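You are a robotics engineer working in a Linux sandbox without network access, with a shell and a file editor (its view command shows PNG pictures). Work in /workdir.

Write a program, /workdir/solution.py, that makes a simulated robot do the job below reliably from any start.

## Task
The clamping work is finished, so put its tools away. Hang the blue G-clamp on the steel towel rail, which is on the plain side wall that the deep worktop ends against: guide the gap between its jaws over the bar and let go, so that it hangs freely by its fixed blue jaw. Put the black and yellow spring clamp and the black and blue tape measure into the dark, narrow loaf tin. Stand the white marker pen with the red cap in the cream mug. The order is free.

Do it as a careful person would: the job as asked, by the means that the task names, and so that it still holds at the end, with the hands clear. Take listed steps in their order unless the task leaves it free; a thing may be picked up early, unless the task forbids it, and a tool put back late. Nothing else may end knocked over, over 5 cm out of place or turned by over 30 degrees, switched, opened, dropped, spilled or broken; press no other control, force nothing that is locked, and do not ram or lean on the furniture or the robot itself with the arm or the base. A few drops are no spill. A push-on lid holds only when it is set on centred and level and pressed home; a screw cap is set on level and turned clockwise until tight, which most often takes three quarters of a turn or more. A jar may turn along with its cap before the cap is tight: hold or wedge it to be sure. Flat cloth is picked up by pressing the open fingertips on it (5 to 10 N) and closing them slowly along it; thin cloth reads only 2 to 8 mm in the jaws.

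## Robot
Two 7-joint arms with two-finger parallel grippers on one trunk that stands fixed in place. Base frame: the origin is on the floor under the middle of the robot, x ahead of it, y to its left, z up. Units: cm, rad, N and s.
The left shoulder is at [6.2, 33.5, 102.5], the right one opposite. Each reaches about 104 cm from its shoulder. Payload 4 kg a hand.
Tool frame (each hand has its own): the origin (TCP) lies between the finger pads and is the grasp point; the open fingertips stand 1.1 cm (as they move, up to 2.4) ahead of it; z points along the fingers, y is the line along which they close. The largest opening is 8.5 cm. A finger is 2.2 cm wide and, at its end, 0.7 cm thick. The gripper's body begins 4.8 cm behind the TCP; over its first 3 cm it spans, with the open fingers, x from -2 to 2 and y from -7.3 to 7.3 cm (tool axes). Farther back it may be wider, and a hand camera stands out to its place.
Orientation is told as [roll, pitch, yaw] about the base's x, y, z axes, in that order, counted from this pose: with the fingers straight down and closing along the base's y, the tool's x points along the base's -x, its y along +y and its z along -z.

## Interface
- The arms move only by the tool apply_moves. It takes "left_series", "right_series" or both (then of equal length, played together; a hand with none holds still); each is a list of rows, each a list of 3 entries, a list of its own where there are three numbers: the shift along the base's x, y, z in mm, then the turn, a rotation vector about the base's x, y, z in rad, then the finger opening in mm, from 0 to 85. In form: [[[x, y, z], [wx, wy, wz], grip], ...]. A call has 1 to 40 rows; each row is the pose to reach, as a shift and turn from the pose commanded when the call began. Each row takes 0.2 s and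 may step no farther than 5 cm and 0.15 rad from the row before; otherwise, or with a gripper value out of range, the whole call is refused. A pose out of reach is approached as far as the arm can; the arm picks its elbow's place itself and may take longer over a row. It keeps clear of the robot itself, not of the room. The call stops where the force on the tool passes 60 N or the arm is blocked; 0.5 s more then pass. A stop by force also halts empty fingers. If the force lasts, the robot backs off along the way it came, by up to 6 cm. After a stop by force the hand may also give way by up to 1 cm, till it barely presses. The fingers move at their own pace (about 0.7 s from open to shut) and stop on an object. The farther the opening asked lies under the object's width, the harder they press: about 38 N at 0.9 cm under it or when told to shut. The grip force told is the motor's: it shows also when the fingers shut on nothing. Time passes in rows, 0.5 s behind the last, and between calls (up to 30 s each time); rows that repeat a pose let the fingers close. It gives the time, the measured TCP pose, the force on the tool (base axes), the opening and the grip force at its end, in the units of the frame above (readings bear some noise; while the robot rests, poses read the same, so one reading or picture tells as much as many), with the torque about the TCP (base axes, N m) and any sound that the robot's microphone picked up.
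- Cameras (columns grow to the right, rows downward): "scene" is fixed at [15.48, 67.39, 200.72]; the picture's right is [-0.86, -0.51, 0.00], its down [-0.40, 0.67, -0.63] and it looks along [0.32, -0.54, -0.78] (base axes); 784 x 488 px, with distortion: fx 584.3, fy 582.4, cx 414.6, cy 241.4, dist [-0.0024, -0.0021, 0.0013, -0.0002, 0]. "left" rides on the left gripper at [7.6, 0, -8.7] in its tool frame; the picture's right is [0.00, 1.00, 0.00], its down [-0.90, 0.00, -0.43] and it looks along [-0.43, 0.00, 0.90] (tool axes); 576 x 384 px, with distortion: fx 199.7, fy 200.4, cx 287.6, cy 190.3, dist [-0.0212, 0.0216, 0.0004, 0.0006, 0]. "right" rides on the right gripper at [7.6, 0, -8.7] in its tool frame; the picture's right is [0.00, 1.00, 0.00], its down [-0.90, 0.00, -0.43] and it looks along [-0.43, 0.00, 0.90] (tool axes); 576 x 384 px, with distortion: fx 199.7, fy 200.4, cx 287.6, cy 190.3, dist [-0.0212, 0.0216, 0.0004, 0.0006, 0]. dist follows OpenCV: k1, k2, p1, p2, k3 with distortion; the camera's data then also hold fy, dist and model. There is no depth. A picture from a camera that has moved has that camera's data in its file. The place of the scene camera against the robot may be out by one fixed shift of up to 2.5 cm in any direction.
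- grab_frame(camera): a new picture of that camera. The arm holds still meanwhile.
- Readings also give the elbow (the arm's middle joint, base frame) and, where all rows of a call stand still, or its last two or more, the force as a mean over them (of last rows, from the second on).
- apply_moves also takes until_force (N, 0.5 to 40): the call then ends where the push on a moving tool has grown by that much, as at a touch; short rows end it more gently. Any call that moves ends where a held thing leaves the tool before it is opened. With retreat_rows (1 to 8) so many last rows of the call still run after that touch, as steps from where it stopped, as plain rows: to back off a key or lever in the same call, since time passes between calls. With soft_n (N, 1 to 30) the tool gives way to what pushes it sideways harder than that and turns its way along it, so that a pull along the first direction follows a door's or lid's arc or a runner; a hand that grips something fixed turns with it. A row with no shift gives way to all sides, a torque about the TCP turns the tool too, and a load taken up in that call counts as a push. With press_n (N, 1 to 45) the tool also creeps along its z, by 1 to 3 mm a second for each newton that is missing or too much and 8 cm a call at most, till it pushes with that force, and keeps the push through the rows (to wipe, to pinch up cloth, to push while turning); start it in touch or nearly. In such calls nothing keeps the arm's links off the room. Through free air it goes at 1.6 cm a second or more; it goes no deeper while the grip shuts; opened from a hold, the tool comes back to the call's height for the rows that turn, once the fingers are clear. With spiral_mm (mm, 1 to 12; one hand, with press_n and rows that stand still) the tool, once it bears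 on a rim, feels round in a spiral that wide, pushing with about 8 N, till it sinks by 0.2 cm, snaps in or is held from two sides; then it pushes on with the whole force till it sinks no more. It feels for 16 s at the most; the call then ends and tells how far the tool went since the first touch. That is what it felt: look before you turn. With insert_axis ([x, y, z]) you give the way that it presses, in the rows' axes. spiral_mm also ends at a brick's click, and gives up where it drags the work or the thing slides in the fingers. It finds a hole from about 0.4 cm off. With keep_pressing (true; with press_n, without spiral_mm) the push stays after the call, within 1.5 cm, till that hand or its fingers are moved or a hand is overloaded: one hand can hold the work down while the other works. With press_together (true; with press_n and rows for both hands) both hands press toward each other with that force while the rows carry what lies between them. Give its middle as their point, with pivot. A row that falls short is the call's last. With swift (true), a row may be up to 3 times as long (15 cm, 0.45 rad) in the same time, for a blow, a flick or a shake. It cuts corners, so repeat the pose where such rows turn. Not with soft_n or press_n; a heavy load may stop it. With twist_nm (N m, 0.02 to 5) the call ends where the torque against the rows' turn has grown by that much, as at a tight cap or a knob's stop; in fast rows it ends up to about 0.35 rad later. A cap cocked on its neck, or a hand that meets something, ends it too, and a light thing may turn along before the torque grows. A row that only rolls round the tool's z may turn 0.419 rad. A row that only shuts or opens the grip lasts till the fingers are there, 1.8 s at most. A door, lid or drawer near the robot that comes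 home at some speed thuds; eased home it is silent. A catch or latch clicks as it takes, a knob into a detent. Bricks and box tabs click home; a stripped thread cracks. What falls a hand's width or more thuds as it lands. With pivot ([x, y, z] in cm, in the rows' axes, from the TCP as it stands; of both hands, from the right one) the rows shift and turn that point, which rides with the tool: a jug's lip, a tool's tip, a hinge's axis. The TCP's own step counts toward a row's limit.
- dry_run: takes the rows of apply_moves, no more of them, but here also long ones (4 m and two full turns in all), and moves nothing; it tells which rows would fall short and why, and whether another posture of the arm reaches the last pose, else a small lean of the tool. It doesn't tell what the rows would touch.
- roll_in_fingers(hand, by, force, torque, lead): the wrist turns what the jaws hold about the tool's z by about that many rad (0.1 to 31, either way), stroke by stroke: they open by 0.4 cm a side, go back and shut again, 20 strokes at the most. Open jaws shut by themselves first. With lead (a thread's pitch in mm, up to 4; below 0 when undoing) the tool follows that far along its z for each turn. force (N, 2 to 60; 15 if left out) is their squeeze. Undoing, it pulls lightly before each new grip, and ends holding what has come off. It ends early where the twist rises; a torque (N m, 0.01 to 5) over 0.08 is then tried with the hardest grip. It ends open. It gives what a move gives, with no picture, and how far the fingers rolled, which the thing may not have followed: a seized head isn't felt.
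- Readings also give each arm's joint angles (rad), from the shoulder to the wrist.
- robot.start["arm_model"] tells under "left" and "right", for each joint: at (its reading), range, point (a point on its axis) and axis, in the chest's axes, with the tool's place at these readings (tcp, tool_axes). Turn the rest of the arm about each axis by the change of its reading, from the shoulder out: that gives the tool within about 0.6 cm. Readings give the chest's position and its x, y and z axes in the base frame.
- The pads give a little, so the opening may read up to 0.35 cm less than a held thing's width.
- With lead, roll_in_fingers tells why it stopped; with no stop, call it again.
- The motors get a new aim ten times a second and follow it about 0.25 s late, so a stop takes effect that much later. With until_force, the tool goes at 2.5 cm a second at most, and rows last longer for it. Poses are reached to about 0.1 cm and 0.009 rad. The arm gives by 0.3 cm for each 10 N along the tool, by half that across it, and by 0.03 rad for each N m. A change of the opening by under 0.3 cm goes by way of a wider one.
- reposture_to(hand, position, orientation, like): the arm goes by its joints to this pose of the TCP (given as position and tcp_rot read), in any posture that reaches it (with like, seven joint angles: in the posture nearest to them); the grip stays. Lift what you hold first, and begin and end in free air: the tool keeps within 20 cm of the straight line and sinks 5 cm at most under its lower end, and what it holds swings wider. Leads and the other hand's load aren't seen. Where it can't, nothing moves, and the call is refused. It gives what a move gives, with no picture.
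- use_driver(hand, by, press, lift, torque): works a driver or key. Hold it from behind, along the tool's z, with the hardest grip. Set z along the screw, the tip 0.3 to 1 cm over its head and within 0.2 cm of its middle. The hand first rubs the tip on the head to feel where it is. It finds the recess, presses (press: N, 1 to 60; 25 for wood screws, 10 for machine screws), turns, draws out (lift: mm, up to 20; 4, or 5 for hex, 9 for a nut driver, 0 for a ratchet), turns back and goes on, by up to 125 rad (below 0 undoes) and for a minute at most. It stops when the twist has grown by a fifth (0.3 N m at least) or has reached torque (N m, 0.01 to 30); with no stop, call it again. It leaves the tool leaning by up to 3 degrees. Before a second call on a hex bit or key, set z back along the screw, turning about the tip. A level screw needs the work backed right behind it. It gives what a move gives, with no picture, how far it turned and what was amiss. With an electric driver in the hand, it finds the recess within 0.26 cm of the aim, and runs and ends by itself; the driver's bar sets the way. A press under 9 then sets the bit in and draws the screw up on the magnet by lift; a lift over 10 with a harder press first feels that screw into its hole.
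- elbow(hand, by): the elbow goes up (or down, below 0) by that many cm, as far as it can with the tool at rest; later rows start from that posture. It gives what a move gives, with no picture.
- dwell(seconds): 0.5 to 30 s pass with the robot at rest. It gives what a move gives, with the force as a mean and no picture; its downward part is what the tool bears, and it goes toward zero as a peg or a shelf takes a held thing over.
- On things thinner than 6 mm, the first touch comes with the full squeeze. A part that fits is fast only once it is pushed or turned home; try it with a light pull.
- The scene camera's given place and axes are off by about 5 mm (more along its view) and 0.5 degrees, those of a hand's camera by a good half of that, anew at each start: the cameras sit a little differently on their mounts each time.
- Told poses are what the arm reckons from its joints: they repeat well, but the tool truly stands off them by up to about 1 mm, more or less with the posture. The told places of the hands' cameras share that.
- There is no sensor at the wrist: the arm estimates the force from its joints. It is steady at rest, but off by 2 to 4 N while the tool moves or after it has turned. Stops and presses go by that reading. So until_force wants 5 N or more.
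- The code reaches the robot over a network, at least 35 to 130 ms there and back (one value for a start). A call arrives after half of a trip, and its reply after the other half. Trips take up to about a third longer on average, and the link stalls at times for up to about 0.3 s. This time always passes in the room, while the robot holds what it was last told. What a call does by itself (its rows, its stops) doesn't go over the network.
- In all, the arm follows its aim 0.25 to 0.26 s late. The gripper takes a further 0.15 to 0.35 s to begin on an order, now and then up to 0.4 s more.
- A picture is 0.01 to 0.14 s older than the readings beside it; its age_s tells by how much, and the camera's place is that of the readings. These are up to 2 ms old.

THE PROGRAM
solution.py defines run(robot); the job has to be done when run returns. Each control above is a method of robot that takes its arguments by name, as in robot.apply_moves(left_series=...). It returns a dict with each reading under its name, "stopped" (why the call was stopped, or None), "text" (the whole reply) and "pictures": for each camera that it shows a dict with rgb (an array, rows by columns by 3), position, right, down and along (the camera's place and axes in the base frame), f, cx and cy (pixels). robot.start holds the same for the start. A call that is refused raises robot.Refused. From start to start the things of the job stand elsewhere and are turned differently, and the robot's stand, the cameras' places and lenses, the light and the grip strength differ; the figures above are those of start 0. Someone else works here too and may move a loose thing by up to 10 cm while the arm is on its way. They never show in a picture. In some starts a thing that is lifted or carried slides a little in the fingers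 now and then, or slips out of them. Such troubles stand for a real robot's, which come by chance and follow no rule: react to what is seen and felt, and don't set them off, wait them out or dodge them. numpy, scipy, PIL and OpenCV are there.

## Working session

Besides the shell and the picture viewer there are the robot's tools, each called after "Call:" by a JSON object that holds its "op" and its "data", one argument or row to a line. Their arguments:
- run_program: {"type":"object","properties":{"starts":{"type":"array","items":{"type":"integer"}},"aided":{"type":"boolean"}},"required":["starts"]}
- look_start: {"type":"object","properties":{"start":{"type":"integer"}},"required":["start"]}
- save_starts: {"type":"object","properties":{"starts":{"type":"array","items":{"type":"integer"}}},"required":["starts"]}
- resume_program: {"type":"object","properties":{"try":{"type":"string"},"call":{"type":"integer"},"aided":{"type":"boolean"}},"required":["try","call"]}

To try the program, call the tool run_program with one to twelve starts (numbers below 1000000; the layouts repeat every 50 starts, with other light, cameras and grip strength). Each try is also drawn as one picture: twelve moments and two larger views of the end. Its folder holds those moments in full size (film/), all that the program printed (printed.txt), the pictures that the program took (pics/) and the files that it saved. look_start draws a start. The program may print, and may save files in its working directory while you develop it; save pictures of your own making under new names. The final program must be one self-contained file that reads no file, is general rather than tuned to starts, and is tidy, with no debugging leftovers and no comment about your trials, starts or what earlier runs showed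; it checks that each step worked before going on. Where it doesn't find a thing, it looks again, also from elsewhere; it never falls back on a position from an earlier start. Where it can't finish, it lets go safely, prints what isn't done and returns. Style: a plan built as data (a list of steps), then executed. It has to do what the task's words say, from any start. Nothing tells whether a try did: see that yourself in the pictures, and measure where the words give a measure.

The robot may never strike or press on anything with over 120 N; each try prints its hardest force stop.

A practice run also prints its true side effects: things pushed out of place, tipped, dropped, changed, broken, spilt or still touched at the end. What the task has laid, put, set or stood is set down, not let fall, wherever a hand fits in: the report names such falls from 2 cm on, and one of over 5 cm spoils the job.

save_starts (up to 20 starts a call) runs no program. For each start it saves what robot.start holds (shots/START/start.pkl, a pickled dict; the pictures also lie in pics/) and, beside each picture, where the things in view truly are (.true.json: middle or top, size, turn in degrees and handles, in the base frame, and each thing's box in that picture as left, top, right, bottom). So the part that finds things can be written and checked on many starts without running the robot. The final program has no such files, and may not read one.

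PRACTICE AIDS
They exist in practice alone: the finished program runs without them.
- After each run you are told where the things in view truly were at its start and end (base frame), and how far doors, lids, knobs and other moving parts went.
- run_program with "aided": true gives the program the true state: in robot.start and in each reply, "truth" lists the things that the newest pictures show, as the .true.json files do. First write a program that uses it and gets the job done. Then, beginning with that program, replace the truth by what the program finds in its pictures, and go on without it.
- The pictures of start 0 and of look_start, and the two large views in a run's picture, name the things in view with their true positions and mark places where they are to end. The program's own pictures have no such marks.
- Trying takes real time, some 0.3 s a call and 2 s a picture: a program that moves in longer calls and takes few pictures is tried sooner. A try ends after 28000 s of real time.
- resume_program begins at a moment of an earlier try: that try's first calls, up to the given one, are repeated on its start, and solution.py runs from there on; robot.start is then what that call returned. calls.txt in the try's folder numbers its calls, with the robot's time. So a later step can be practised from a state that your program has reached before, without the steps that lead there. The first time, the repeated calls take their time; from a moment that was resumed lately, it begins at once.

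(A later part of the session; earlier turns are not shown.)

```bash
cd /workdir && cat src/j_job.py
```

```text
# ------------------------------------------------------------------ the job

TOUCH = 9.0
DRAG_FORCE = 22.0
ATTEMPTS = 5
RAIL_LOOKS = [(48, (0, 0.8, 0.6)), (34, (0.3, 1, 0.1)), (32, (-0.3, 0.5, 1)), (36, (-0.3, 1, 0.4)), (36, (0.3, 0.7, 0.8))]
HOME_LOOKS = {RAIL: [(0.8, 1, 0.3), (-0.8, 1, 0.3)], TIN: [(0, 0, 1), (0.3, 0.2, 1)], MUG: [(0.4, 0, 1), (-0.4, 0, 1)]}
# How far beyond its reckoned place of rest a load is lowered, and how far before it a touch is taken for that place.
LANDINGS = {RAIL: (1.5, 1.3), TIN: (0.7, 1.5), MUG: (1.2, 2.5), SPARE_PLACE: (2.0, 5.0)}
SQUARE = np.array([(x, y, 0) for x in (-1, 0, 1) for y in (-1, 0, 1)], float)


class Job:
    """Carries out the steps of the plan."""

    def __init__(self, robot):
        self.rig, self.scene = Rig(robot), Scene()
        self.planner, self.eyes = Planner(self.rig, self.scene), Eyes(self.rig, self.scene)
        self.ways_out = {hand: [] for hand in HANDS}
        self.rough, self.landings = {}, []

    def carry_out(self, step):
        """Tries a step until it works, and tells whether it did."""
        for _ in range(ATTEMPTS):
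            try:
                for hand in HANDS:
                    self.withdraw(hand)
                step.action(self, *step.subjects)
                return True
            except Exception as setback:
                print(f"{step.title}: {setback}")
                if isinstance(setback, Dropped):
                    self.scene.last_seen[setback.name] = setback.pose
                if isinstance(setback, DeadEnd):
                    break
        return False

    # Moving

    def is_near(self, stroke):
        distance, angle = apart(self.rig.tool(stroke.hand), stroke.keys[0])
        return distance < 4 and angle < 0.25 and abs(self.rig.joints(stroke.hand) - stroke.posture).max() < 0.4

    def go(self, stroke):
        """Brings a hand to the beginning of a stroke."""
        if self.is_near(stroke):
            if max(np.array(apart(self.rig.tool(stroke.hand), stroke.keys[0])) * [1, 15]) > 0.3:
                self.rig.slide(stroke.hand, stroke.keys[:1])
            return
        route = self.planner.route(stroke.hand, stroke.posture)
        if route is None:
            raise Blocked(f"no free way was found for the {stroke.hand} arm")
        self.rig.swing(stroke.hand, route, stroke.keys[0])

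    def park(self, hand):
        """Parks an arm, and first the other one if that is in its way."""
        try:
            self.go(self.planner.parked[hand])
        except Blocked:
            self.go(self.planner.parked[other(hand)])
            self.go(self.planner.parked[hand])

    def open_free_hands(self):
        for hand in HANDS:
            if hand not in self.rig.loads:
                self.rig.set_grip(hand, WIDE_OPEN)

    def feel(self, hand, pose, leeway=0.5, step=1.0, touch=TOUCH):
        """Moves in where it may touch, noting the way out; a touch is welcome only within leeway of the pose."""
        self.ways_out[hand].insert(0, self.rig.tool(hand))
        touched = self.rig.slide(hand, [pose], step, touch)
        short = apart(self.rig.tool(hand), pose)[0]
        if touched and short > leeway:
            raise Setback(f"the {hand} hand met something {short:.1f} cm before its aim")
        return touched

    def withdraw(self, hand):
        """Takes a hand's way out; if that is cut short, its end is kept for one more try."""
        way = self.ways_out[hand]
        if way:
            self.ways_out[hand] = way[1:][-1:]
            self.rig.slide(hand, way, step=1.5)
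            self.ways_out[hand] = []

    def view(self, points, distance, direction, leeway=np.pi, **options):
        """Takes a picture of the points with the hand that is best placed for it, an empty one if possible."""
        self.open_free_hands()
        strokes = [self.planner.viewpoint(hand, points, distance, direction, leeway) for hand in HANDS]
        burdens = {hand: 0.8 + 0.4 * self.rig.weight(hand) for hand in self.rig.loads}
        stroke = min(filter(None, strokes), key=lambda stroke: stroke.cost + burdens.get(stroke.hand, 0), default=None)
        if stroke:
            self.go(stroke)
            return self.rig.look(stroke.hand, **options)

    # Finding things

    def survey(self):
        """Gets a rough idea of the room from the scene camera, with the arms in two places."""
        for _ in range(2):
            picture = self.rig.look("scene")
            self.eyes.scan(picture, WITHIN_REACH)
            if self.scene.rail is None:
                self.eyes.add_rail_view(picture, afresh=True)
            self.stand_clear()
        self.rough = dict(self.scene.poses)

    def look_round(self):
        """Seeks the rail with the hands' cameras, from the middle of the room outward."""
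        for heading in np.radians([-60, -110, -20, 60, 110, 20]):
            outward = turn(Z, heading)
            points = carry(shift(30, 0, 110) @ outward @ shift(55 * X), 15 * SQUARE)
            picture = self.view(points, 55, 0.8 * Z - outward[:3, 0], masking_loads=True)
            if picture and self.eyes.add_rail_view(picture, afresh=True):
                return
        raise Setback("the rail was not seen in any direction")

    def locate_rail(self):
        """Fixes the rail from three near views."""
        if not self.eyes.rail_views:
            self.look_round()
        good = 0
        for distance, direction in RAIL_LOOKS:
            picture = self.view(self.scene.landmarks(RAIL), distance, self.scene.rail[:3, :3] @ direction, masking_loads=True)
            if picture and self.eyes.add_rail_view(picture, afresh=good < 2):
                good += 1
            if good == 3:
                self.scene.doubted.discard(RAIL)
                return
        self.eyes.rail_views = []
        raise Setback("the hands' cameras did not bear out the place of the rail")

    def locate(self, name):
        """Fixes a resting thing from above, searching for it if it is not where it was thought to be."""
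        if name == RAIL:
            return self.locate_rail()
        for looks, place in enumerate(self.search_places(name)):
            if name in self.scene.poses:
                picture = self.view(self.scene.landmarks(name), 32, Z, leeway=0.6)
            else:
                picture = self.view(np.r_[place, WORKTOP] + 12 * SQUARE, 42, Z)
            if picture is None:
                continue
            if name in self.scene.poses and self.eyes.spot(name, picture).match < SURE:
                self.scene.forget(name)
            self.eyes.scan(picture, place + 28 * SQUARE[:, :2])
            if name in self.eyes.refresh(picture, whole=max(0.85 - 0.08 * looks, 0.55)):
                return
        raise DeadEnd(f"the {name} was not found")

    def search_places(self, name):
        """Where to look for a thing: where it is thought to be, else ever farther from where it was last seen."""
        known = [self.scene.last_seen[name]] if name in self.scene.last_seen else list(self.scene.poses.values())
        origin = np.mean([pose[:2, 3] for pose in known] or [(60, 0)], axis=0)
        places = sorted([origin, *WITHIN_REACH], key=lambda place: (not self.scene.on_worktop(place), np.linalg.norm(place - origin)))
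        if name not in self.scene.poses:
            self.eyes.scan(self.rig.look("scene"), WITHIN_REACH)
        for _ in range(8):
            yield self.scene.poses[name][:2, 3] if name in self.scene.poses else places.pop(0)

    def check_place(self, name, pictures, tolerance):
        """Makes sure that a thing still rests where it did, with the scene camera if the pictures do not show it."""
        stays = self.eyes.confirm(name, pictures, tolerance)
        if stays is None:
            stays = self.eyes.confirm(name, [self.rig.look("scene")], 2.2)
        if stays is False:
            self.scene.doubted.add(name)
            raise Setback(f"the {name} is no longer where it was")

    def locate_things(self):
        """Fixes every thing with a hand's camera, and learns from that how far the scene camera is out."""
        self.scene.doubted |= set(SEEK_ORDER)
        for name in sorted(SEEK_ORDER, key=lambda name: (name not in self.scene.poses, name != TIN)):
            if name in self.scene.doubted:
                self.locate(name)
            errors = [self.scene.poses[each][:3, 3] - pose[:3, 3] for each, pose in self.rough.items()
                      if each in self.scene.poses and each not in self.scene.doubted]
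            if len(errors) > 2:
                self.rig.scene_shift = np.median(errors, axis=0) * [1, 1, 0]

    # Taking hold

    def hover(self, name, home):
        """Brings a hand over a thing and looks, until the planned stroke fits what it sees."""
        for _ in range(4):
            stroke, load = self.planner.approach(name, home)
            planned = self.scene.poses[name]
            self.park(other(stroke.hand))
            self.go(stroke)
            picture = self.rig.look(stroke.hand)
            self.eyes.refresh(picture, reach=35)
            sighting = self.eyes.spot(name, picture, CLEAR_LEAD)
            if sighting.match < SURE or sighting.visible < 0.5:
                self.locate(name)
                continue
            self.scene.move(name, sighting.pose)
            stroke.keys = sighting.pose @ inverse(planned) @ stroke.keys
            if displacement(SHAPES[name], planned, sighting.pose) < 2 and self.planner.still_clear(stroke, name):
                return stroke, load
        raise Setback(f"the {name} was never where the hand had aimed")

    def pinch(self, stroke, name):
        """Shuts the fingers, and opens them again if they do not stop at the thing's width."""
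        self.rig.set_grip(stroke.hand, 0.0)
        width = self.rig.opening(stroke.hand)
        if not -0.75 < width - stroke.width < 0.6:
            self.rig.set_grip(stroke.hand, stroke.opening)
            raise Setback(f"the fingers shut to {width:.1f} cm where the {name} should be {stroke.width:.1f} cm wide")
        return width

    def fetch(self, name, home):
        """Picks a thing up from the worktop, after drawing it nearer if need be."""
        for _ in range(4):
            if name in self.scene.doubted or name not in self.scene.poses:
                self.locate(name)
            self.scene.doubted.add(name)
            self.open_free_hands()
            stroke, load = self.hover(name, home)
            self.rig.set_grip(stroke.hand, stroke.opening)
            self.feel(stroke.hand, stroke.keys[1])
            self.check_place(name, [self.rig.look(stroke.hand)], 1.0)
            if load:
                return self.lift(stroke, load)
            self.drag(stroke, name)
        raise DeadEnd(f"the {name} could not be drawn within easy reach")

    def drag(self, stroke, name):
        """Hooks a thing with the shut fingers and draws it along the worktop."""
        hand, (_, _, hooked, drawn, high) = stroke.hand, stroke.keys
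        self.scene.doubted.add(name)
        self.feel(hand, hooked, leeway=0.7, step=0.4)
        self.ways_out[hand] = [high]
        self.rig.slide(hand, [drawn], 1.0, DRAG_FORCE)
        self.scene.taken_from[name] = self.scene.poses[name]
        self.scene.move(name, self.rig.tool(hand) @ inverse(hooked) @ self.scene.poses[name])
        self.ways_out[hand] = [shift(4 * Z) @ self.rig.tool(hand), high]
        self.withdraw(hand)

    def lift(self, stroke, load):
        """Pinches a thing and raises it; it is laid down again if it turns in the fingers."""
        name, hand, (_, _, grasp, *rising, high) = load.name, stroke.hand, stroke.keys
        self.planner.tried_holds[name].append((load.pose, stroke.width))
        self.feel(hand, grasp, leeway=0.7, step=0.4)
        width = self.pinch(stroke, name)
        self.scene.taken_from[name] = self.scene.poses.pop(name)
        self.rig.loads[hand] = load
        self.ways_out[hand] = [high]
        self.rig.slide(hand, rising, step=1.0)
        if abs(self.rig.opening(hand) - width) > 0.45:
            self.rig.slide(hand, rising[::-1] + [grasp], 1.0, TOUCH)
            del self.rig.loads[hand]
            self.rig.set_grip(hand, stroke.opening)
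            raise Setback(f"the {name} turned in the fingers and was laid down again")
        self.withdraw(hand)

    def hand_over(self, giving, taking, load):
        """Passes a thing to the other hand, for a grasp that suits its home."""
        giver, taker = giving.hand, taking.hand
        name, planned = load.name, taking.keys[1] @ load.pose
        self.open_free_hands()
        self.go(giving)
        self.go(taking)
        self.eyes.fit_load(giver, [self.rig.look(hand) for hand in HANDS])
        if displacement(SHAPES[name], planned, self.rig.held(giver)) > 3:
            raise Setback(f"the {name} has shifted in the fingers")
        before, grasp = self.rig.held(giver) @ inverse(planned) @ taking.keys
        self.rig.set_grip(taker, taking.opening)
        self.feel(taker, before)
        self.feel(taker, grasp, leeway=0.8)
        self.pinch(taking, name)
        self.rig.loads = {taker: load}
        self.ways_out = {taker: [], giver: [giving.keys[1]]}
        self.rig.set_grip(giver, giving.opening)
        self.withdraw(giver)

    # Putting down

    def plan_delivery(self, home):
        """The stroke that takes the load home, after passing it between the hands where that is better."""
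        for passes_left in (2, 1, 0):
            hand, = self.rig.loads
            self.park(other(hand))
            self.eyes.fit_load(hand, [self.rig.look(hand)])
            stroke = self.planner.place(hand, home)
            limit = stroke.cost if stroke else np.inf
            passing = self.planner.handover(hand, home, limit, last=passes_left == 1) if passes_left and limit > HANDOVER_COST + 1.5 else None
            if not passing:
                break
            self.hand_over(*passing)
        if not stroke:
            raise DeadEnd(f"the {hand} hand has no way to the {home} in this grasp")
        return stroke

    def post_watcher(self, stroke, home):
        """Has the free hand look across the plane in which the load can slip, at the load and its home."""
        watcher, load = other(stroke.hand), self.rig.loads[stroke.hand]
        points = np.vstack([carry(self.rig.held(stroke.hand), SHAPES[load.name].middles[::2]), self.scene.landmarks(home)])
        across = stroke.keys[0][:3, 1] * [1, 1, 0]
        across *= np.sign(across @ (self.rig.arms[watcher].shoulder - points.mean(axis=0)))
        self.open_free_hands()
        post = self.planner.viewpoint(watcher, points, 36, across + 0.9 * Z, beside=stroke)
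        if post:
            self.go(post)

    def line_up(self, stroke, home):
        """Brings the load before its home and corrects its aim by what the cameras show there."""
        hand = stroke.hand
        self.go(stroke)
        if home in SHAPES:
            self.post_watcher(stroke, home)
        for _ in range(4):
            pictures = [self.rig.look(each) for each in HANDS]
            self.eyes.fit_load(hand, pictures)
            if home in SHAPES:
                self.check_place(home, pictures, 1.2)
            stroke = self.planner.place(hand, home, stroke)
            if not stroke:
                raise Setback(f"the {hand} hand has no way to the {home} any more")
            arrived = self.is_near(stroke)
            self.go(stroke)
            if arrived:
                return stroke
        raise Setback("the load kept shifting in the fingers")

    def let_go(self, stroke, home):
        """Lowers the load until it is borne, opens the fingers and draws the hand back."""
        hand, (_, entry, low, rest, back, away) = stroke.hand, stroke.keys
        name, (beyond, early) = self.rig.loads[hand].name, LANDINGS[home]
        early += 0.6 * self.landings.count(name) * (home != RAIL)
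        self.landings.append(name)
        self.scene.doubted.add(home)
        self.feel(hand, entry)
        self.feel(hand, low)
        borne = self.feel(hand, shift(-beyond * Z) @ rest, leeway=beyond + early, step=0.2, touch=6.0)
        if home == RAIL and not borne:
            raise Setback("the rail did not take the clamp's weight")
        if home in SHAPES:
            self.check_place(home, [self.rig.look(each) for each in HANDS], 2.0)
        self.scene.doubted.discard(home)
        self.scene.poses[name] = self.scene.last_seen[name] = self.rig.held(hand)
        self.scene.homes[name] = home
        del self.rig.loads[hand]
        self.ways_out[hand] = [self.rig.tool(hand) @ inverse(rest) @ back, away]
        self.rig.set_grip(hand, stroke.opening)
        self.withdraw(hand)

    def deliver(self, home):
        self.let_go(self.line_up(self.plan_delivery(home), home), home)

    def is_home(self, name, home):
        """Looks whether a thing that was last seen near its home is there, from a second side if need be."""
        frame = self.scene.rail if home == RAIL else self.scene.poses[home]
        if name in self.scene.last_seen and cdist([self.scene.last_seen[name][:2, 3]], self.scene.landmarks(home)[:, :2]).min() < 11:
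            for direction in HOME_LOOKS[home]:
                points = self.scene.landmarks(name if home == RAIL and name in self.scene.poses else home)
                picture = self.view(points, 30, frame[:3, :3] @ direction)
                if self.eyes.at_home(name, home, picture or self.rig.look("scene")):
                    return True
        self.scene.forget(name)
        return False

    # The steps of the plan

    def put_away(self, name, home):
        if home in self.scene.doubted or (home in SHAPES and home not in self.scene.poses):
            self.locate(home)
        if not self.rig.loads:
            if (name in self.scene.homes or name not in self.scene.poses) and self.is_home(name, home):
                return
            self.fetch(name, home)
        self.deliver(home)
        if not self.is_home(name, home):
            raise Setback(f"the pictures do not show the {name} at the {home}")

    def empty_hands(self):
        """Sets down what is still held, where it was taken from."""
        for name in [load.name for load in self.rig.loads.values()]:
            self.deliver(SPARE_PLACE)
            self.scene.forget(name)

    def stand_clear(self):
        for hand in HANDS:
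            self.park(hand)


@dataclass
class Step:
    title: str
    action: callable
    subjects: tuple = ()


PLAN = [
    Step("survey the room", Job.survey),
    Step("locate the towel rail", Job.locate_rail),
    Step("locate the things on the worktop", Job.locate_things),
    Step("put the spring clamp into the loaf tin", Job.put_away, (SPRING_CLAMP, TIN)),
    Step("put the tape measure into the loaf tin", Job.put_away, (TAPE, TIN)),
    Step("stand the marker pen in the mug", Job.put_away, (MARKER, MUG)),
    Step("hang the G-clamp on the towel rail", Job.put_away, (G_CLAMP, RAIL)),
    Step("take the hands clear", Job.stand_clear),
]
LET_GO_SAFELY = Step("set down what is held", Job.empty_hands)


def run(robot):
    job, waiting = Job(robot), PLAN
    for _ in range(3):
        failed = []
        for step in waiting:
            if not job.carry_out(step):
                failed.append(step)
                if not job.carry_out(LET_GO_SAFELY):
                    print("Not done:", "; ".join(each.title for each in [LET_GO_SAFELY] + waiting[waiting.index(step):]))
                    return
        if not failed:
            print("All the tools are put away.")
            return
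        waiting = [step for step in PLAN if step in failed or step is PLAN[-1]]
    print("Not done:", "; ".join(step.title for step in failed))
```

```bash
cd /workdir && sed -n 228,308p src/h_planner.py
```

```text
                              - (opening / 2 + 0.7) * abs(tools[:, 2, 1]) for opening in (grasps.widths, grasps.openings)])
        back = np.maximum(WORKTOP + TIP_GAP - lowest, 0) / -tools[:, 2, 2]
        tools, grasps.tools = (each @ shift(-back[:, None] * Z) for each in (tools, grasps.tools))
        tips = tools[:, 2, 3] + fingertip(grasps.widths) * tools[:, 2, 2] + np.outer([-0.5, 0.5], grasps.widths * tools[:, 2, 1])
        grasps.bites = (faces - tips).min(axis=0) + 0.6 * abs(tools[:, 2, 0])
        grasps.costs += (1 + SHAPES[name].weight) * (np.maximum(0.83 - grasps.bites, 0) ** 2 + abs(roll)) + 0.5 * (1 + tools[:, 2, 2])
        for pose, width in self.tried_holds[name]:
            grasps.costs += 0.7 * (apart(grasps.tools, inverse(pose))[1] < 0.5) + 0.5 * (grasps.widths == width)
        return tools[grasps.bites > -0.2], grasps[grasps.bites > -0.2]

    def _pick_options(self, hand, name):
        """Strokes that pinch a thing and lift it away from the edge.

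        Where its weight would twist it, it is first reared up on its far end. The worktop shares the weight at first.
        """
        pose, shape, arm = self.scene.poses[name], SHAPES[name], self.rig.arms[hand]
        tools, holds = self._pinches(name)
        index, rear = combinations(np.arange(len(tools)), np.radians([0, 40, 65]))
        useful = (rear == 0) | (holds.strain(shape, pose)[index] > 1.2)
        tools, holds, rear = tools[index[useful]], holds[index[useful]], rear[useful]
        pads = tools[:, :3, 3] + tools[:, :3, 2]
        axes = unit(np.cross(Z, carry(pose, np.array([shape.balance]))[0] - pads))
        motions = np.stack([about(pads, share * rear[:, None] * axes) for share in (0, 1 / 3, 2 / 3, 1)], axis=1)
        sunk = WORKTOP - carry(motions @ pose, shape.corners[::3])[..., 2].min(axis=-1)
        rising = shift((sunk - sunk[:, :1])[..., None] * Z) @ motions @ tools[:, None]
        inward = arm.drawn_in(shift(self.scene.inward(name)) @ rising[:, -1], shape.weight)
        lifted = [arm.eased(shift(height * Z) @ inward) for height in (3.5, 12)]
        keys = np.stack([arm.eased(shift(12 * Z) @ tools), tools @ shift(-5 * Z), *np.moveaxis(rising, 1, 0),
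                         shift(2 * Z) @ rising[:, -1], *lifted], axis=1)
        holds.costs += holds.strain(shape, motions[:, -1] @ pose) + 0.8 * rear
        return Options(holds.costs, holds.widths, shape.weight / 2, lambda batch: keys[batch]), holds

    def _risk(self, name, grasps, poses):
        """Cost of the chance that a thing turns in the fingers, or slides out where it would fall badly."""
        return grasps.strain(SHAPES[name], poses) + 1.3 * self.scene.exposure(poses) * grasps.pull(SHAPES[name], poses)

    def _place_options(self, hand, name, goals, grasps):
        """Every goal with every grasp: the way in, and then the hand drawn back."""
        arm, count = self.rig.arms[hand], len(grasps.costs)
        costs = goals.costs[:, None] + grasps.costs + self._risk(name, grasps, goals.ways[:, -1:])
        costs += self.scene.exposure(goals.ways[:, -1:]) * grasps.frailty(SHAPES[name])
        costs[clearance(goals.ways[:, 0], SHAPES[name].balls, [self._mount(each) for each in HANDS]) < 1.5] = np.inf
        for key in (1, -1):
            costs[arm.slack(carry(goals.ways[:, key], arm.wrists(grasps.tools))) < 1.2] = np.inf
        costs[carry(goals.ways[:, -1], arm.wrists(grasps.tools))[..., 2] < WORKTOP + 8] = np.inf

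        def keys(batch):
            tools = goals.ways[batch // count] @ grasps.tools[batch % count, None]
            tools[:, 0] = arm.eased(tools[:, 0])
            return np.concatenate([tools, tools[:, [-1, 0]] @ shift(-5 * Z)], axis=1)

        return Options(costs.ravel(), np.tile(grasps.widths, len(goals.costs)), SHAPES[name].weight, keys)

    def _direct_costs(self, hand, name, goals, grasps, each=True):
        """What it costs to bring the thing home in each grasp, or in the most promising ones."""
        groups = np.tile(np.arange(len(grasps.costs)), len(goals.costs))
        options = self._place_options(hand, name, goals, grasps)
        totals = self._rate(hand, options, self.scene.solids(name), groups * each)[0]
        return totals.reshape(-1, len(grasps.costs)).min(axis=0, initial=np.inf)

    def _passing_costs(self, name, grasps, onward):
        """What it costs to pass the thing from each grasp to each site grasp of the other hand, and go on."""
        gaps = hand_gaps(grasps, self.site_grasps[name])
        costs = HANDOVER_COST + 0.3 * grasps.frailty(SHAPES[name])[:, None] + 0.5 * np.maximum(3 - gaps, 0) + onward
        return np.where(gaps > 0.8, costs, np.inf)

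    def _onward_costs(self, hand, name, home):
        """What it costs a hand to bring the thing home from each site grasp: by itself, and with one more handover."""
        if (name, home) not in self.onward:
            grasps, goals = self.site_grasps[name], self.scene.goals(name, home)
            direct = {each: self._direct_costs(each, name, goals, grasps) for each in HANDS}
            self.onward[name, home] = {each: (
                direct[each], grasps.costs + self._passing_costs(name, grasps, direct[other(each)]).min(axis=1)) for each in HANDS}
        return self.onward[name, home][hand]

    def pick(self, name, home):
        """The best stroke to pick a thing up for its way home, if there is one, and the load that it gives."""
        goals, solids, rated, found = self.scene.goals(name, home), self.scene.solids(name), [], []
        self.onward.clear()
        for hand in HANDS:
            options, holds = self._pick_options(hand, name)
```

```bash
cd /workdir && cat src/g_scene.py && cat src/c_shapes.py
```

```text
# ------------------------------------- what is where, and where it shall go

SPARE_PLACE = "worktop"
TIN_FLOOR, MUG_FLOOR, MUG_RIM = 0.4, 0.7, 9.5
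SEAT = np.array([7.0, 1.0, 0])
GAP_MIDDLE = 5.3
# How far from the middle of the mug the pen passes its rim, and how it leans.
PEN_STANCES = [(0.5, 0.0), (1.5, 0.0), (2.5, 0.14), (2.5, 0.28), (2.5, 0.4), (2.5, 0.52)]


@dataclass
class Goals:
    """Ways for a held thing, four poses each, that end where it is let go; and what each costs."""
    ways: np.ndarray
    costs: np.ndarray


def lowered(poses, costs, heights):
    return Goals(shift(np.array(heights)[:, None] * Z) @ poses[:, None], costs)


class Scene:
    """What is believed about the room. Poses are those of the things that no hand holds."""

    def __init__(self):
        self.poses, self.homes, self.last_seen, self.taken_from = {}, {}, {}, {}
        self.rail = self.bench = None
        self.doubted = {RAIL}

    def others(self, name):
        """Shapes and poses of all but a thing and its contents."""
        return [(SHAPES[each], pose) for each, pose in self.poses.items() if name not in (each, self.homes.get(each, ""))]

    def move(self, name, pose):
        """Notes where a thing rests; what has been put into it goes along."""
        old = self.poses.get(name, pose)
        if SHAPES[name].symmetric and old[:3, 0] @ pose[:3, 0] < 0:
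            pose = pose @ turn(Z, np.pi)
        for each in [each for each, home in self.homes.items() if home == name]:
            self.poses[each] = pose @ inverse(old) @ self.poses[each]
        self.poses[name] = self.last_seen[name] = pose

    def forget(self, name):
        self.poses.pop(name, None)
        self.homes.pop(name, None)

    def solids(self, but=None):
        return [solid for shape, pose in self.others(but) for solid in shape.solids(pose)]

    def set_rail(self, rail):
        """Also sets the bench's frame: on the worktop, level with the foremost thing, x to the back."""
        self.rail = rail
        resting = [pose[:3, 3] for pose in self.last_seen.values() if pose[2, 3] < WORKTOP + 4]
        depths = carry(inverse(rail), np.array(resting or [80 * X]))[:, 0]
        foremost = depths[abs(depths).argmin()]
        self.bench = rail @ shift(foremost, 0, WORKTOP - rail[2, 3]) @ turn(Z, 0 if foremost > 0 else np.pi)

    def fittings(self):
        """The wall and the rail."""
        if self.rail is None:
            return []
        parts = [rod("", (-RAIL_HALF, 0, 0), (RAIL_HALF, 0, 0), 2 * RAIL_RADIUS)]
        parts += [rod("", (x, RAIL_RADIUS, 0), (x, -RAIL_DEPTH, 0), 2.4 * RAIL_RADIUS) for x in (-RAIL_HALF, RAIL_HALF)]
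        return [box.at(self.rail) for box in [Box(shift(0, -RAIL_DEPTH - 50, 0), (300, 50, 300))] + [part.box for part in parts]]

    def room(self):
        """All that is fixed, with a rising allowance for whatever stands at the back of the worktop."""
        solids = TRUNK + self.fittings() + [Box(shift(0, 0, WORKTOP - 50), (300, 300, 50)), Box(shift(-75, 0, 100), (50, 300, 200))]
        if self.bench is not None:
            solids += [Box(self.bench @ shift(74, 0, 0), (50, 300, 5)),
                       Box(self.bench @ shift(27, 0, 5) @ turn(Y, -np.pi / 4) @ shift(0, 0, -50), (300, 300, 50))]
        return solids

    def no_fly(self):
        """The layer over the worktop in which loose things may stand."""
        if self.bench is None:
            return Box(shift(0, 0, WORKTOP), (300, 300, 10.5))
        return Box(self.bench @ shift(90, 0, 0), (100, 300, 10.5))

    def exposure(self, poses, caution=0):
        """How badly a thing would fall from each pose, from 0 low over the worktop to 1 high up or over the floor."""
        bench = shift(45, 0, WORKTOP) if self.bench is None else self.bench
        depth, _, height = np.moveaxis((inverse(bench) @ poses)[..., :3, 3], -1, 0)
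        return np.maximum(ramp(depth, 1 + caution, -4), ramp(height, 30 - 1.5 * caution, 50))

    def inward(self, name):
        """The shift that takes a thing away from the worktop's edge as far as there is room for it."""
        if self.bench is None:
            return np.zeros(3)
        poses = shift(np.arange(1, 6)[:, None] * self.bench[:3, 0]) @ self.poses[name]
        useful = (clearance(poses, SHAPES[name].balls, self.solids(name)) > 0) & ((inverse(self.bench) @ poses)[:, 0, 3] < 9)
        return np.cumprod(useful).sum() * self.bench[:3, 0]

    def path_costs(self, name, motions):
        """Cost of sliding a thing by each motion: it must keep off the edge, the back of the worktop and other things."""
        pose, balls, solids = self.poses[name], SHAPES[name].balls, self.solids(name) + self.fittings()
        start, end = ((inverse(self.bench) @ each)[..., 0, 3] for each in (pose, motions @ pose))
        fair = (end > min(start, 3)) & (end < max(start, 11))
        room = np.full(len(end), -1.0)
        room[fair] = clearance(pose + np.array([0.3, 0.65, 1])[:, None, None, None] * (motions[fair] @ pose - pose), balls, solids).min(axis=0)
        return np.where(room > np.clip(clearance(pose, balls, solids), 0, 2), 0.04 * (end - 7) ** 2 + 0.1 * (6 - room) ** 2, np.inf)

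    def on_worktop(self, place):
        """Whether a thing could rest at a place."""
        return self.bench is None or (inverse(self.bench) @ shift(*place, WORKTOP))[0, 3] > -25

    def landmarks(self, name):
        """Points that a camera should take in to see a thing or the rail."""
        if name == RAIL:
            return carry(self.rail, RAIL_LINE[::2])
        corners = SHAPES[name].corners
        return carry(self.poses[name], corners[::len(corners) // 14 | 1])

    def goals(self, name, home):
        return {RAIL: self._on_rail, TIN: self._in_tin, MUG: self._in_mug, SPARE_PLACE: self._set_aside}[home](name)

    def settled_poses(self, name, home):
        """Poses in which a thing may have come to rest on the rail or in the mug."""
        if home == RAIL:
            along, skew, seat = combinations(np.arange(-18, 18.1, 0.75), np.radians(np.arange(-50, 51, 20)), [-1.5, 0, 1])
            hooks = SEAT + seat[:, None] * Y
            swing = np.arctan2(*(hooks - SHAPES[name].balance)[:, 1::-1].T)
            return self.rail @ shift(along[:, None] * X) @ turn(Z, skew) @ turn(Y, -np.pi / 2) @ turn(Z, -swing) @ shift(-hooks)
        yaw, (out, lean) = np.radians(np.arange(0, 360, 15))[:, None], np.array(PEN_STANCES).T
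        rim = shift(self.poses[MUG][:3, 3]) @ turn(Z, yaw) @ shift(out[:, None] * X + MUG_RIM * Z) @ turn(Y, lean - np.pi / 2)
        return (rim @ shift((6.7 - (MUG_RIM - MUG_FLOOR) / np.cos(lean))[:, None] * X)).reshape(-1, 4, 4)

    def _on_rail(self, name):
        """The gap between the jaws passes level over the bar, and then the fixed jaw comes down on it."""
        along, skew, tip, lean = combinations([-15, -11, -6, 0, 6, 11, 15], np.radians([-35, -25, -12, 0, 12, 25, 35]),
                                              np.radians([-4, 4, 14]), np.radians([-20, -10, 0, 10, 20]))
        seats = SEAT - (1 / np.cos(skew) - 1)[:, None] * 1.2 * Y
        seated = shift(along[:, None] * X) @ turn(Y, lean) @ turn(X, tip) @ turn(Z, skew) @ turn(Y, -np.pi / 2) @ shift(-seats)
        lift = SEAT[0] - GAP_MIDDLE
        offsets = np.array([(0, 10.5, lift), (0, 7, lift), (0, 0, lift), (0, 0, 0)])
        ways = self.rail @ shift(along[:, None, None] * X) @ turn(X, tip)[:, None] @ shift(offsets) @ turn(X, -tip)[:, None]
        costs = (along / 18) ** 2 + 2 * skew ** 2 + 6 * skew ** 4 + 3 * abs(tip - 0.07) + 2 * abs(lean) + 6 * lean ** 2
        return Goals(ways @ shift(-along[:, None, None] * X) @ seated[:, None], costs)

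    def _in_mug(self, name):
        """The pen goes in cap up, foot first."""
        leans = np.radians([-20, -10, 0, 10, 20])
        yaw, a, b = combinations(np.radians(np.arange(0, 360, 15)), leans[1:-1], leans)
        poses = turn(Z, yaw) @ turn(X, a) @ turn(Y, b - np.pi / 2) @ shift(2.3 * X)
        poses[:, 2, 3] += MUG_FLOOR - carry(poses, SHAPES[name].corners)[..., 2].min(axis=1)
        return lowered(shift(self.poses[MUG][:3, 3]) @ poses, 1.5 * abs(a) + 6 * b ** 2, [12, MUG_RIM, 5, 0])

    def _tilted(self, shape, yaws):
        """The resting attitudes with the tilts that a far reach calls for, and their resting heights."""
        rest, yaw, a, b = combinations(range(len(shape.rests)), yaws, np.radians(np.arange(-45, 46, 9)), np.radians(np.arange(-24, 25, 12)))
        attitudes = np.array(shape.rests)[rest]
        heights = attitudes[:, 2, 3].copy()
        attitudes[:, 2, 3] = 0
        return turn(X, a) @ turn(Y, b) @ turn(Z, yaw) @ attitudes, heights, 0.8 * np.hypot(a, b)

    def _set_aside(self, name):
        shape = SHAPES[name]
        poses, heights, costs = self._tilted(shape, np.radians(np.arange(0, 360, 30)))
        poses[:, 2, 3] = -carry(poses, shape.corners)[..., 2].min(axis=1)
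        costs = costs + 0.6 * (poses[:, 2, 3] - heights)
        index, x, y = combinations(np.argsort(costs)[:300], [-4, 0, 4], [-4, 0, 4])
        poses = shift(*self.taken_from[name][:2, 3], WORKTOP) @ shift(np.c_[x, y, 0 * x]) @ poses[index]
        free = clearance(poses, shape.balls, self.solids(name)) > 0.5
        return lowered(poses[free], (costs[index] + 0.15 * np.hypot(x, y))[free], [12, 8, 4.5, 0])

    def _tin_relief(self, scale):
        """Heights of the tin's floor, walls and contents on a grid about its middle."""
        x, y = np.meshgrid(np.arange(-20 * scale, 20 * scale) / scale, np.arange(-20 * scale, 20 * scale) / scale)
        relief = (TIN_FLOOR + 6.2 * np.maximum(np.maximum(abs(x) - 10.5, abs(y) - 4.6), 0)).astype(np.float32)
        for name in [name for name, home in self.homes.items() if home == TIN]:
            corners, layer = carry(inverse(self.poses[TIN]) @ self.poses[name], SHAPES[name].corners), np.zeros_like(relief)
            cv2.fillConvexPoly(layer, cv2.convexHull(((corners[:, :2] + 20) * scale).astype(np.int32)), corners[:, 2].max())
            relief = np.maximum(relief, layer)
        return relief

    def _in_tin(self, name, scale=5):
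        """The thing is lowered onto the relief; low, roomy places near an end of the tin cost least."""
        shape, relief = SHAPES[name], self._tin_relief(scale)
        attitudes, heights, tilts = self._tilted(shape, np.arange(4) * np.pi / 2)
        x, y = combinations(np.arange(-8.8, 8.9, 0.8), np.arange(-2.4, 2.5, 0.6))
        widened = cv2.dilate(relief, np.ones((7, 7)))
        poses, costs = [], []
        for attitude, height, tilt in zip(attitudes, heights, tilts):
            points = carry(attitude, shape.corners)
            columns, rows = (np.round((points[:, i] + offset[:, None] + 20) * scale).astype(int) for i, offset in enumerate((x, y)))
            z, roomy_z = ((levels[rows, columns] - points[:, 2]).max(axis=1) for levels in (relief, widened))
            drop = z - TIN_FLOOR - height
            cost = tilt + (0.6 + 0.3 * drop) * drop + 0.15 * (roomy_z - z) + 0.15 * np.maximum(10.3 - abs(x) - abs(points[:, 0]).max(), 0)
            for i in np.argsort(cost)[:40]:
                for above in (0, 1, 2, 3):
                    if drop[i] + above < 4.4 and cost[i] < 7:
                        poses.append(shift(x[i], y[i], z[i] + above) @ attitude)
                        costs.append(cost[i] + (0.8 + 0.25 * above) * above)
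        return lowered(self.poses[TIN] @ np.reshape(poses, (-1, 4, 4)), np.array(costs), [12, 8, 4.5, 0])


# ------------------------------------------------------ the things' shapes

@dataclass
class Part:
    """A convex piece of a thing, with the names of the telling colours that it shows."""
    colour: str
    corners: np.ndarray
    box: Box


def rod(colour, start, end, width, height=None):
    """A straight piece: round if no height is given, else a bar with blunt edges."""
    start, end = np.array(start, float), np.array(end, float)
    along = unit(end - start)
    across = unit(np.cross(Z, along)) if abs(along[2]) < 0.99 else Y
    pose = shift((start + end) / 2)
    pose[:3, :3] = np.stack([along, across, np.cross(along, across)], axis=1)
    half = np.array([np.linalg.norm(end - start), width, height or width]) / 2
    angles = np.linspace(0, 2 * np.pi, 16 if width > 4 else 8, endpoint=False) + np.pi / 8
    ring = np.stack([np.cos(angles), np.sin(angles)], axis=1)
    ring = ring / np.abs(ring).max(axis=1, keepdims=True) if height or width <= 4 else ring
    corners = np.vstack([np.c_[np.full(len(ring), side), ring] for side in (-1, 1)]) * half
    return Part(colour, carry(pose, corners), Box(pose, half, round=height is None))


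def rods(colour, line, width, height):
    """Bars along a polyline in the plane z = 0, lapping a little so that bends stay closed."""
    line = np.c_[line, np.zeros(len(line))]
    return [rod(colour, a - 0.2 * unit(b - a), b + 0.2 * unit(b - a), width, height) for a, b in zip(line, line[1:])]


def block(colour, corners):
    corners = np.array(corners, float)
    low, high = corners.min(axis=0), corners.max(axis=0)
    return Part(colour, corners, Box(shift((low + high) / 2), (high - low) / 2))


@dataclass
class Site:
    """Where a thing can be pinched; bite is how far the fingertips should reach past the point."""
    point: tuple
    closing: tuple
    width: float
    bite: float
    cost: float = 0.0


@dataclass
class Shape:
    """A thing's parts, the colour to seek it by, the attitudes it can rest in and its pinch sites."""
    parts: list
    key: str
    rests: list
    sites: list = field(default_factory=list)
    walls: list = field(default_factory=list)
    weight: float = 1.0
    balance: tuple = (0, 0, 0)
    symmetric: bool = False

    def __post_init__(self):
        self.corners = np.vstack([part.corners for part in self.parts])
        self.spans = np.cumsum([0] + [len(part.corners) for part in self.parts])
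        self.middles = np.array([part.box.pose[:3, 3] for part in self.parts])
        self.colours = sorted({colour for part in self.parts for colour in part.colour.split()})
        self.paints = [[float(colour in part.colour.split()) for colour in self.colours] for part in self.parts]
        self.centre = (self.corners.min(axis=0) + self.corners.max(axis=0)) / 2
        self.radius = np.linalg.norm(self.corners - self.centre, axis=1).max()
        points = np.vstack([self.corners, self.middles] + [(part.corners + middle) / 2 for part, middle in zip(self.parts, self.middles)])
        spread = np.unique(np.round(points / 2.2), axis=0, return_index=True)[1]
        self.balls = np.c_[points[spread], np.full(len(spread), 0.8)]

    def solids(self, pose):
        return [box.at(pose) for box in self.walls or [part.box for part in self.parts]]


def displacement(shape, start, end):
    """How far the farthest-moved corner of a thing goes between two poses."""
    ends = [end, end @ turn(Z, np.pi)] if shape.symmetric else [end]
    return min(np.linalg.norm(carry(each, shape.corners) - carry(start, shape.corners), axis=1).max() for each in ends)


def g_clamp_shape():
    """x runs from the screw's handle to the fixed jaw, y from the jaws to the spine."""
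    line = [(-3.6, -1.2), (-3.6, 1.1), (-2.85, 3.0), (-0.95, 3.75), (6.2, 3.75), (8.1, 3.0), (8.85, 1.1), (8.85, -2.0)]
    parts = rods("blue", line, 2.2, 1.5) + [
        rod("blue", (7.6, -2.3, 0), (8.7, -2.3, 0), 2.2), rod("blue", (-4.8, -2.3, 0), (-2.5, -2.3, 0), 2.4),
        rod("steel", (-9.7, -2.3, 0), (-4.8, -2.3, 0), 1.2), rod("steel", (-2.5, -2.3, 0), (1.9, -2.3, 0), 1.2),
        rod("steel", (1.9, -2.3, 0), (2.8, -2.3, 0), 2.2), rod("steel", (-9.1, -5.0, 0), (-9.1, 1.0, 0), 0.6)]
    across_all = [Site((x, 0.98, 0), Y, 7.7, 1.8) for x in (-0.7, -0.2, 0.4)]
    on_spine = [Site((x, 3.75, 0), Y, 2.2, 1.5, 1.5) for x in (1.1, 2.4, 3.6, 4.6)]
    sites = across_all + on_spine + [Site((-3.6, 0.1, 0), X, 2.3, 1.5, 1.5)]
    return Shape(parts, "blue", [shift(0, 0, 1.05) @ turn(X, roll) for roll in (-0.1, np.pi + 0.1)], sites, weight=7.0, balance=(1.0, 0.5, 0))


def spring_clamp_shape():
    """x runs from the handles to the jaws."""
    parts = [rod("yellow", (5.5, 0, 0), (7.55, 0, 0), 1.45, 2.0), rod("", (0.6, 0, -1.1), (0.6, 0, 1.1), 1.4)]
    for side in (-1, 1):
        parts += rods("dark", np.array([(-3.4, 3.0), (0, 2.2), (4.2, 2.0), (6.0, 1.2)]) * [1, side], 1.45, 1.9)
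        parts += [rod("yellow", (-7.7, 3.9 * side, 0), (-3.1, 3.6 * side, 0), 1.15, 2.1),
                  rod("dark", (-6.3, 3.35 * side, 0), (-3.4, 2.7 * side, 0), 0.7, 1.7)]
    sites = [Site((x, side * y, 0), unit((0.23 * side, 1, 0)), 1.5, 1.1, cost)
             for side in (-1, 1) for x, y, cost in ((-2.1, 2.7, 0.0), (-5.2, 3.5, 3.5))]
    return Shape(parts, "yellow", [shift(0, 0, 1.25)], sites + [Site((1, 0, 0), Y, 5.95, 1.1, 0.3)])


def tape_shape():
    """It stands on its flat side; y is the axis of its spool."""
    arc = np.linspace(0, np.pi, 9)
    outline = list(zip(3.3 * np.cos(arc) - 0.1, 3.2 * np.sin(arc) + 0.1)) + [(-3.4, -3.2), (3.3, -3.2)]
    parts = [block("dark", [(x, y, z) for x, z in outline for y in (-1.5, 1.5)]),
             rod("blue", (-0.2, -1.7, 0.1), (-0.2, -1.5, 0.1), 5.2), rod("blue", (-0.2, 1.5, 0.1), (-0.2, 1.7, 0.1), 5.2),
             rod("blue", (1.3, 0, 3.2), (2.6, 0, 2.4), 1.5, 0.6),
             rod("", (-2.1, -1.8, 0.1), (1.7, -1.8, 0.1), 0.1, 2.3), rod("", (-1.2, 1.9, 0.4), (0.8, 1.9, 0.4), 0.1, 4.4)]
    lying = [shift(0, 0, 1.7) @ turn(X, side * np.pi / 2) for side in (-1, 1)]
    sites = [Site((0, 0, 0.8), Y, 3.5, 1.7), Site((0, 0, -0.8), X, 7.1, 1.2, 1.8), Site((0, 0, 0), Z, 6.7, 1.2, 1.2)]
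    return Shape(parts, "blue", [shift(0, 0, 3.3)] + lying, sites, weight=2.0)


def marker_shape():
    """x runs from the foot to the cap."""
    parts = [rod("red", (1.9, 0, 0), (6.6, 0, 0), 1.7), rod("red red-dot", (-6.75, 0, 0), (-6.1, 0, 0), 1.4)]
    parts += [rod("white", (x, 0, 0), (x + 2.6, 0, 0), 1.6) for x in (-6.1, -3.5, -0.9)]
    sites = [Site((x, 0, 0), Y, 1.8, 1.0, cost) for x, cost in ((4.6, 0.0), (3.6, 0.1), (-4.6, 0.2))]
    return Shape(parts, "red", [shift(0, 0, 0.9)], sites, weight=0.3)


def tin_shape():
    """x runs along the tin; the origin is on the worktop."""
    def outline(x, y, z):
        return [(sx * (x - a), sy * (y - b), z) for sx in (-1, 1) for sy in (-1, 1) for a, b in ((0, 1), (0.3, 0.3), (1, 0))]

    parts = [block("dark", outline(10.7, 4.8, 0) + outline(12.35, 6.4, 6.9)), block("dark hollow", outline(11.6, 5.65, 7))]
    walls = [Box(shift(0, 0, -0.8), (11, 5, 0.2))]
    for yaw, out, half in ((0, 11.6, 6.4), (1, 5.65, 12.35), (2, 11.6, 6.4), (3, 5.65, 12.35)):
        side = turn(Z, yaw * np.pi / 2)
        walls += [Box(side @ shift(out - 0.4, 0, 3.5) @ turn(Y, 0.16), (0.15, half, 3.5)),
                  Box(side @ shift(out + 0.38, 0, 6.7), (0.38, half, 0.3))]
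    return Shape(parts, "dark", [np.eye(4)], walls=walls, symmetric=True)


def mug_shape():
    """x points to the handle; the origin is on the worktop."""
    handle = [(3.8, 0, 8.0), (6.3, 0, 7.9), (7.2, 0, 6.2), (6.3, 0, 3.6), (3.8, 0, 2.4)]
    parts = [rod("cream", (0, 0, 0.2), (0, 0, 9.5), 7.8), rod("cream shaded", (0, 0, 9.4), (0, 0, 9.5), 6.8)]
    return Shape(parts + [rod("cream", a, b, 1.4, 0.9) for a, b in zip(handle, handle[1:])], "cream", [np.eye(4)])


G_CLAMP, SPRING_CLAMP, TAPE, MARKER, TIN, MUG = (
    "G-clamp", "spring clamp", "tape measure", "marker pen", "loaf tin", "mug")
SHAPES = {G_CLAMP: g_clamp_shape(), SPRING_CLAMP: spring_clamp_shape(), TAPE: tape_shape(),
          MARKER: marker_shape(), TIN: tin_shape(), MUG: mug_shape()}
```

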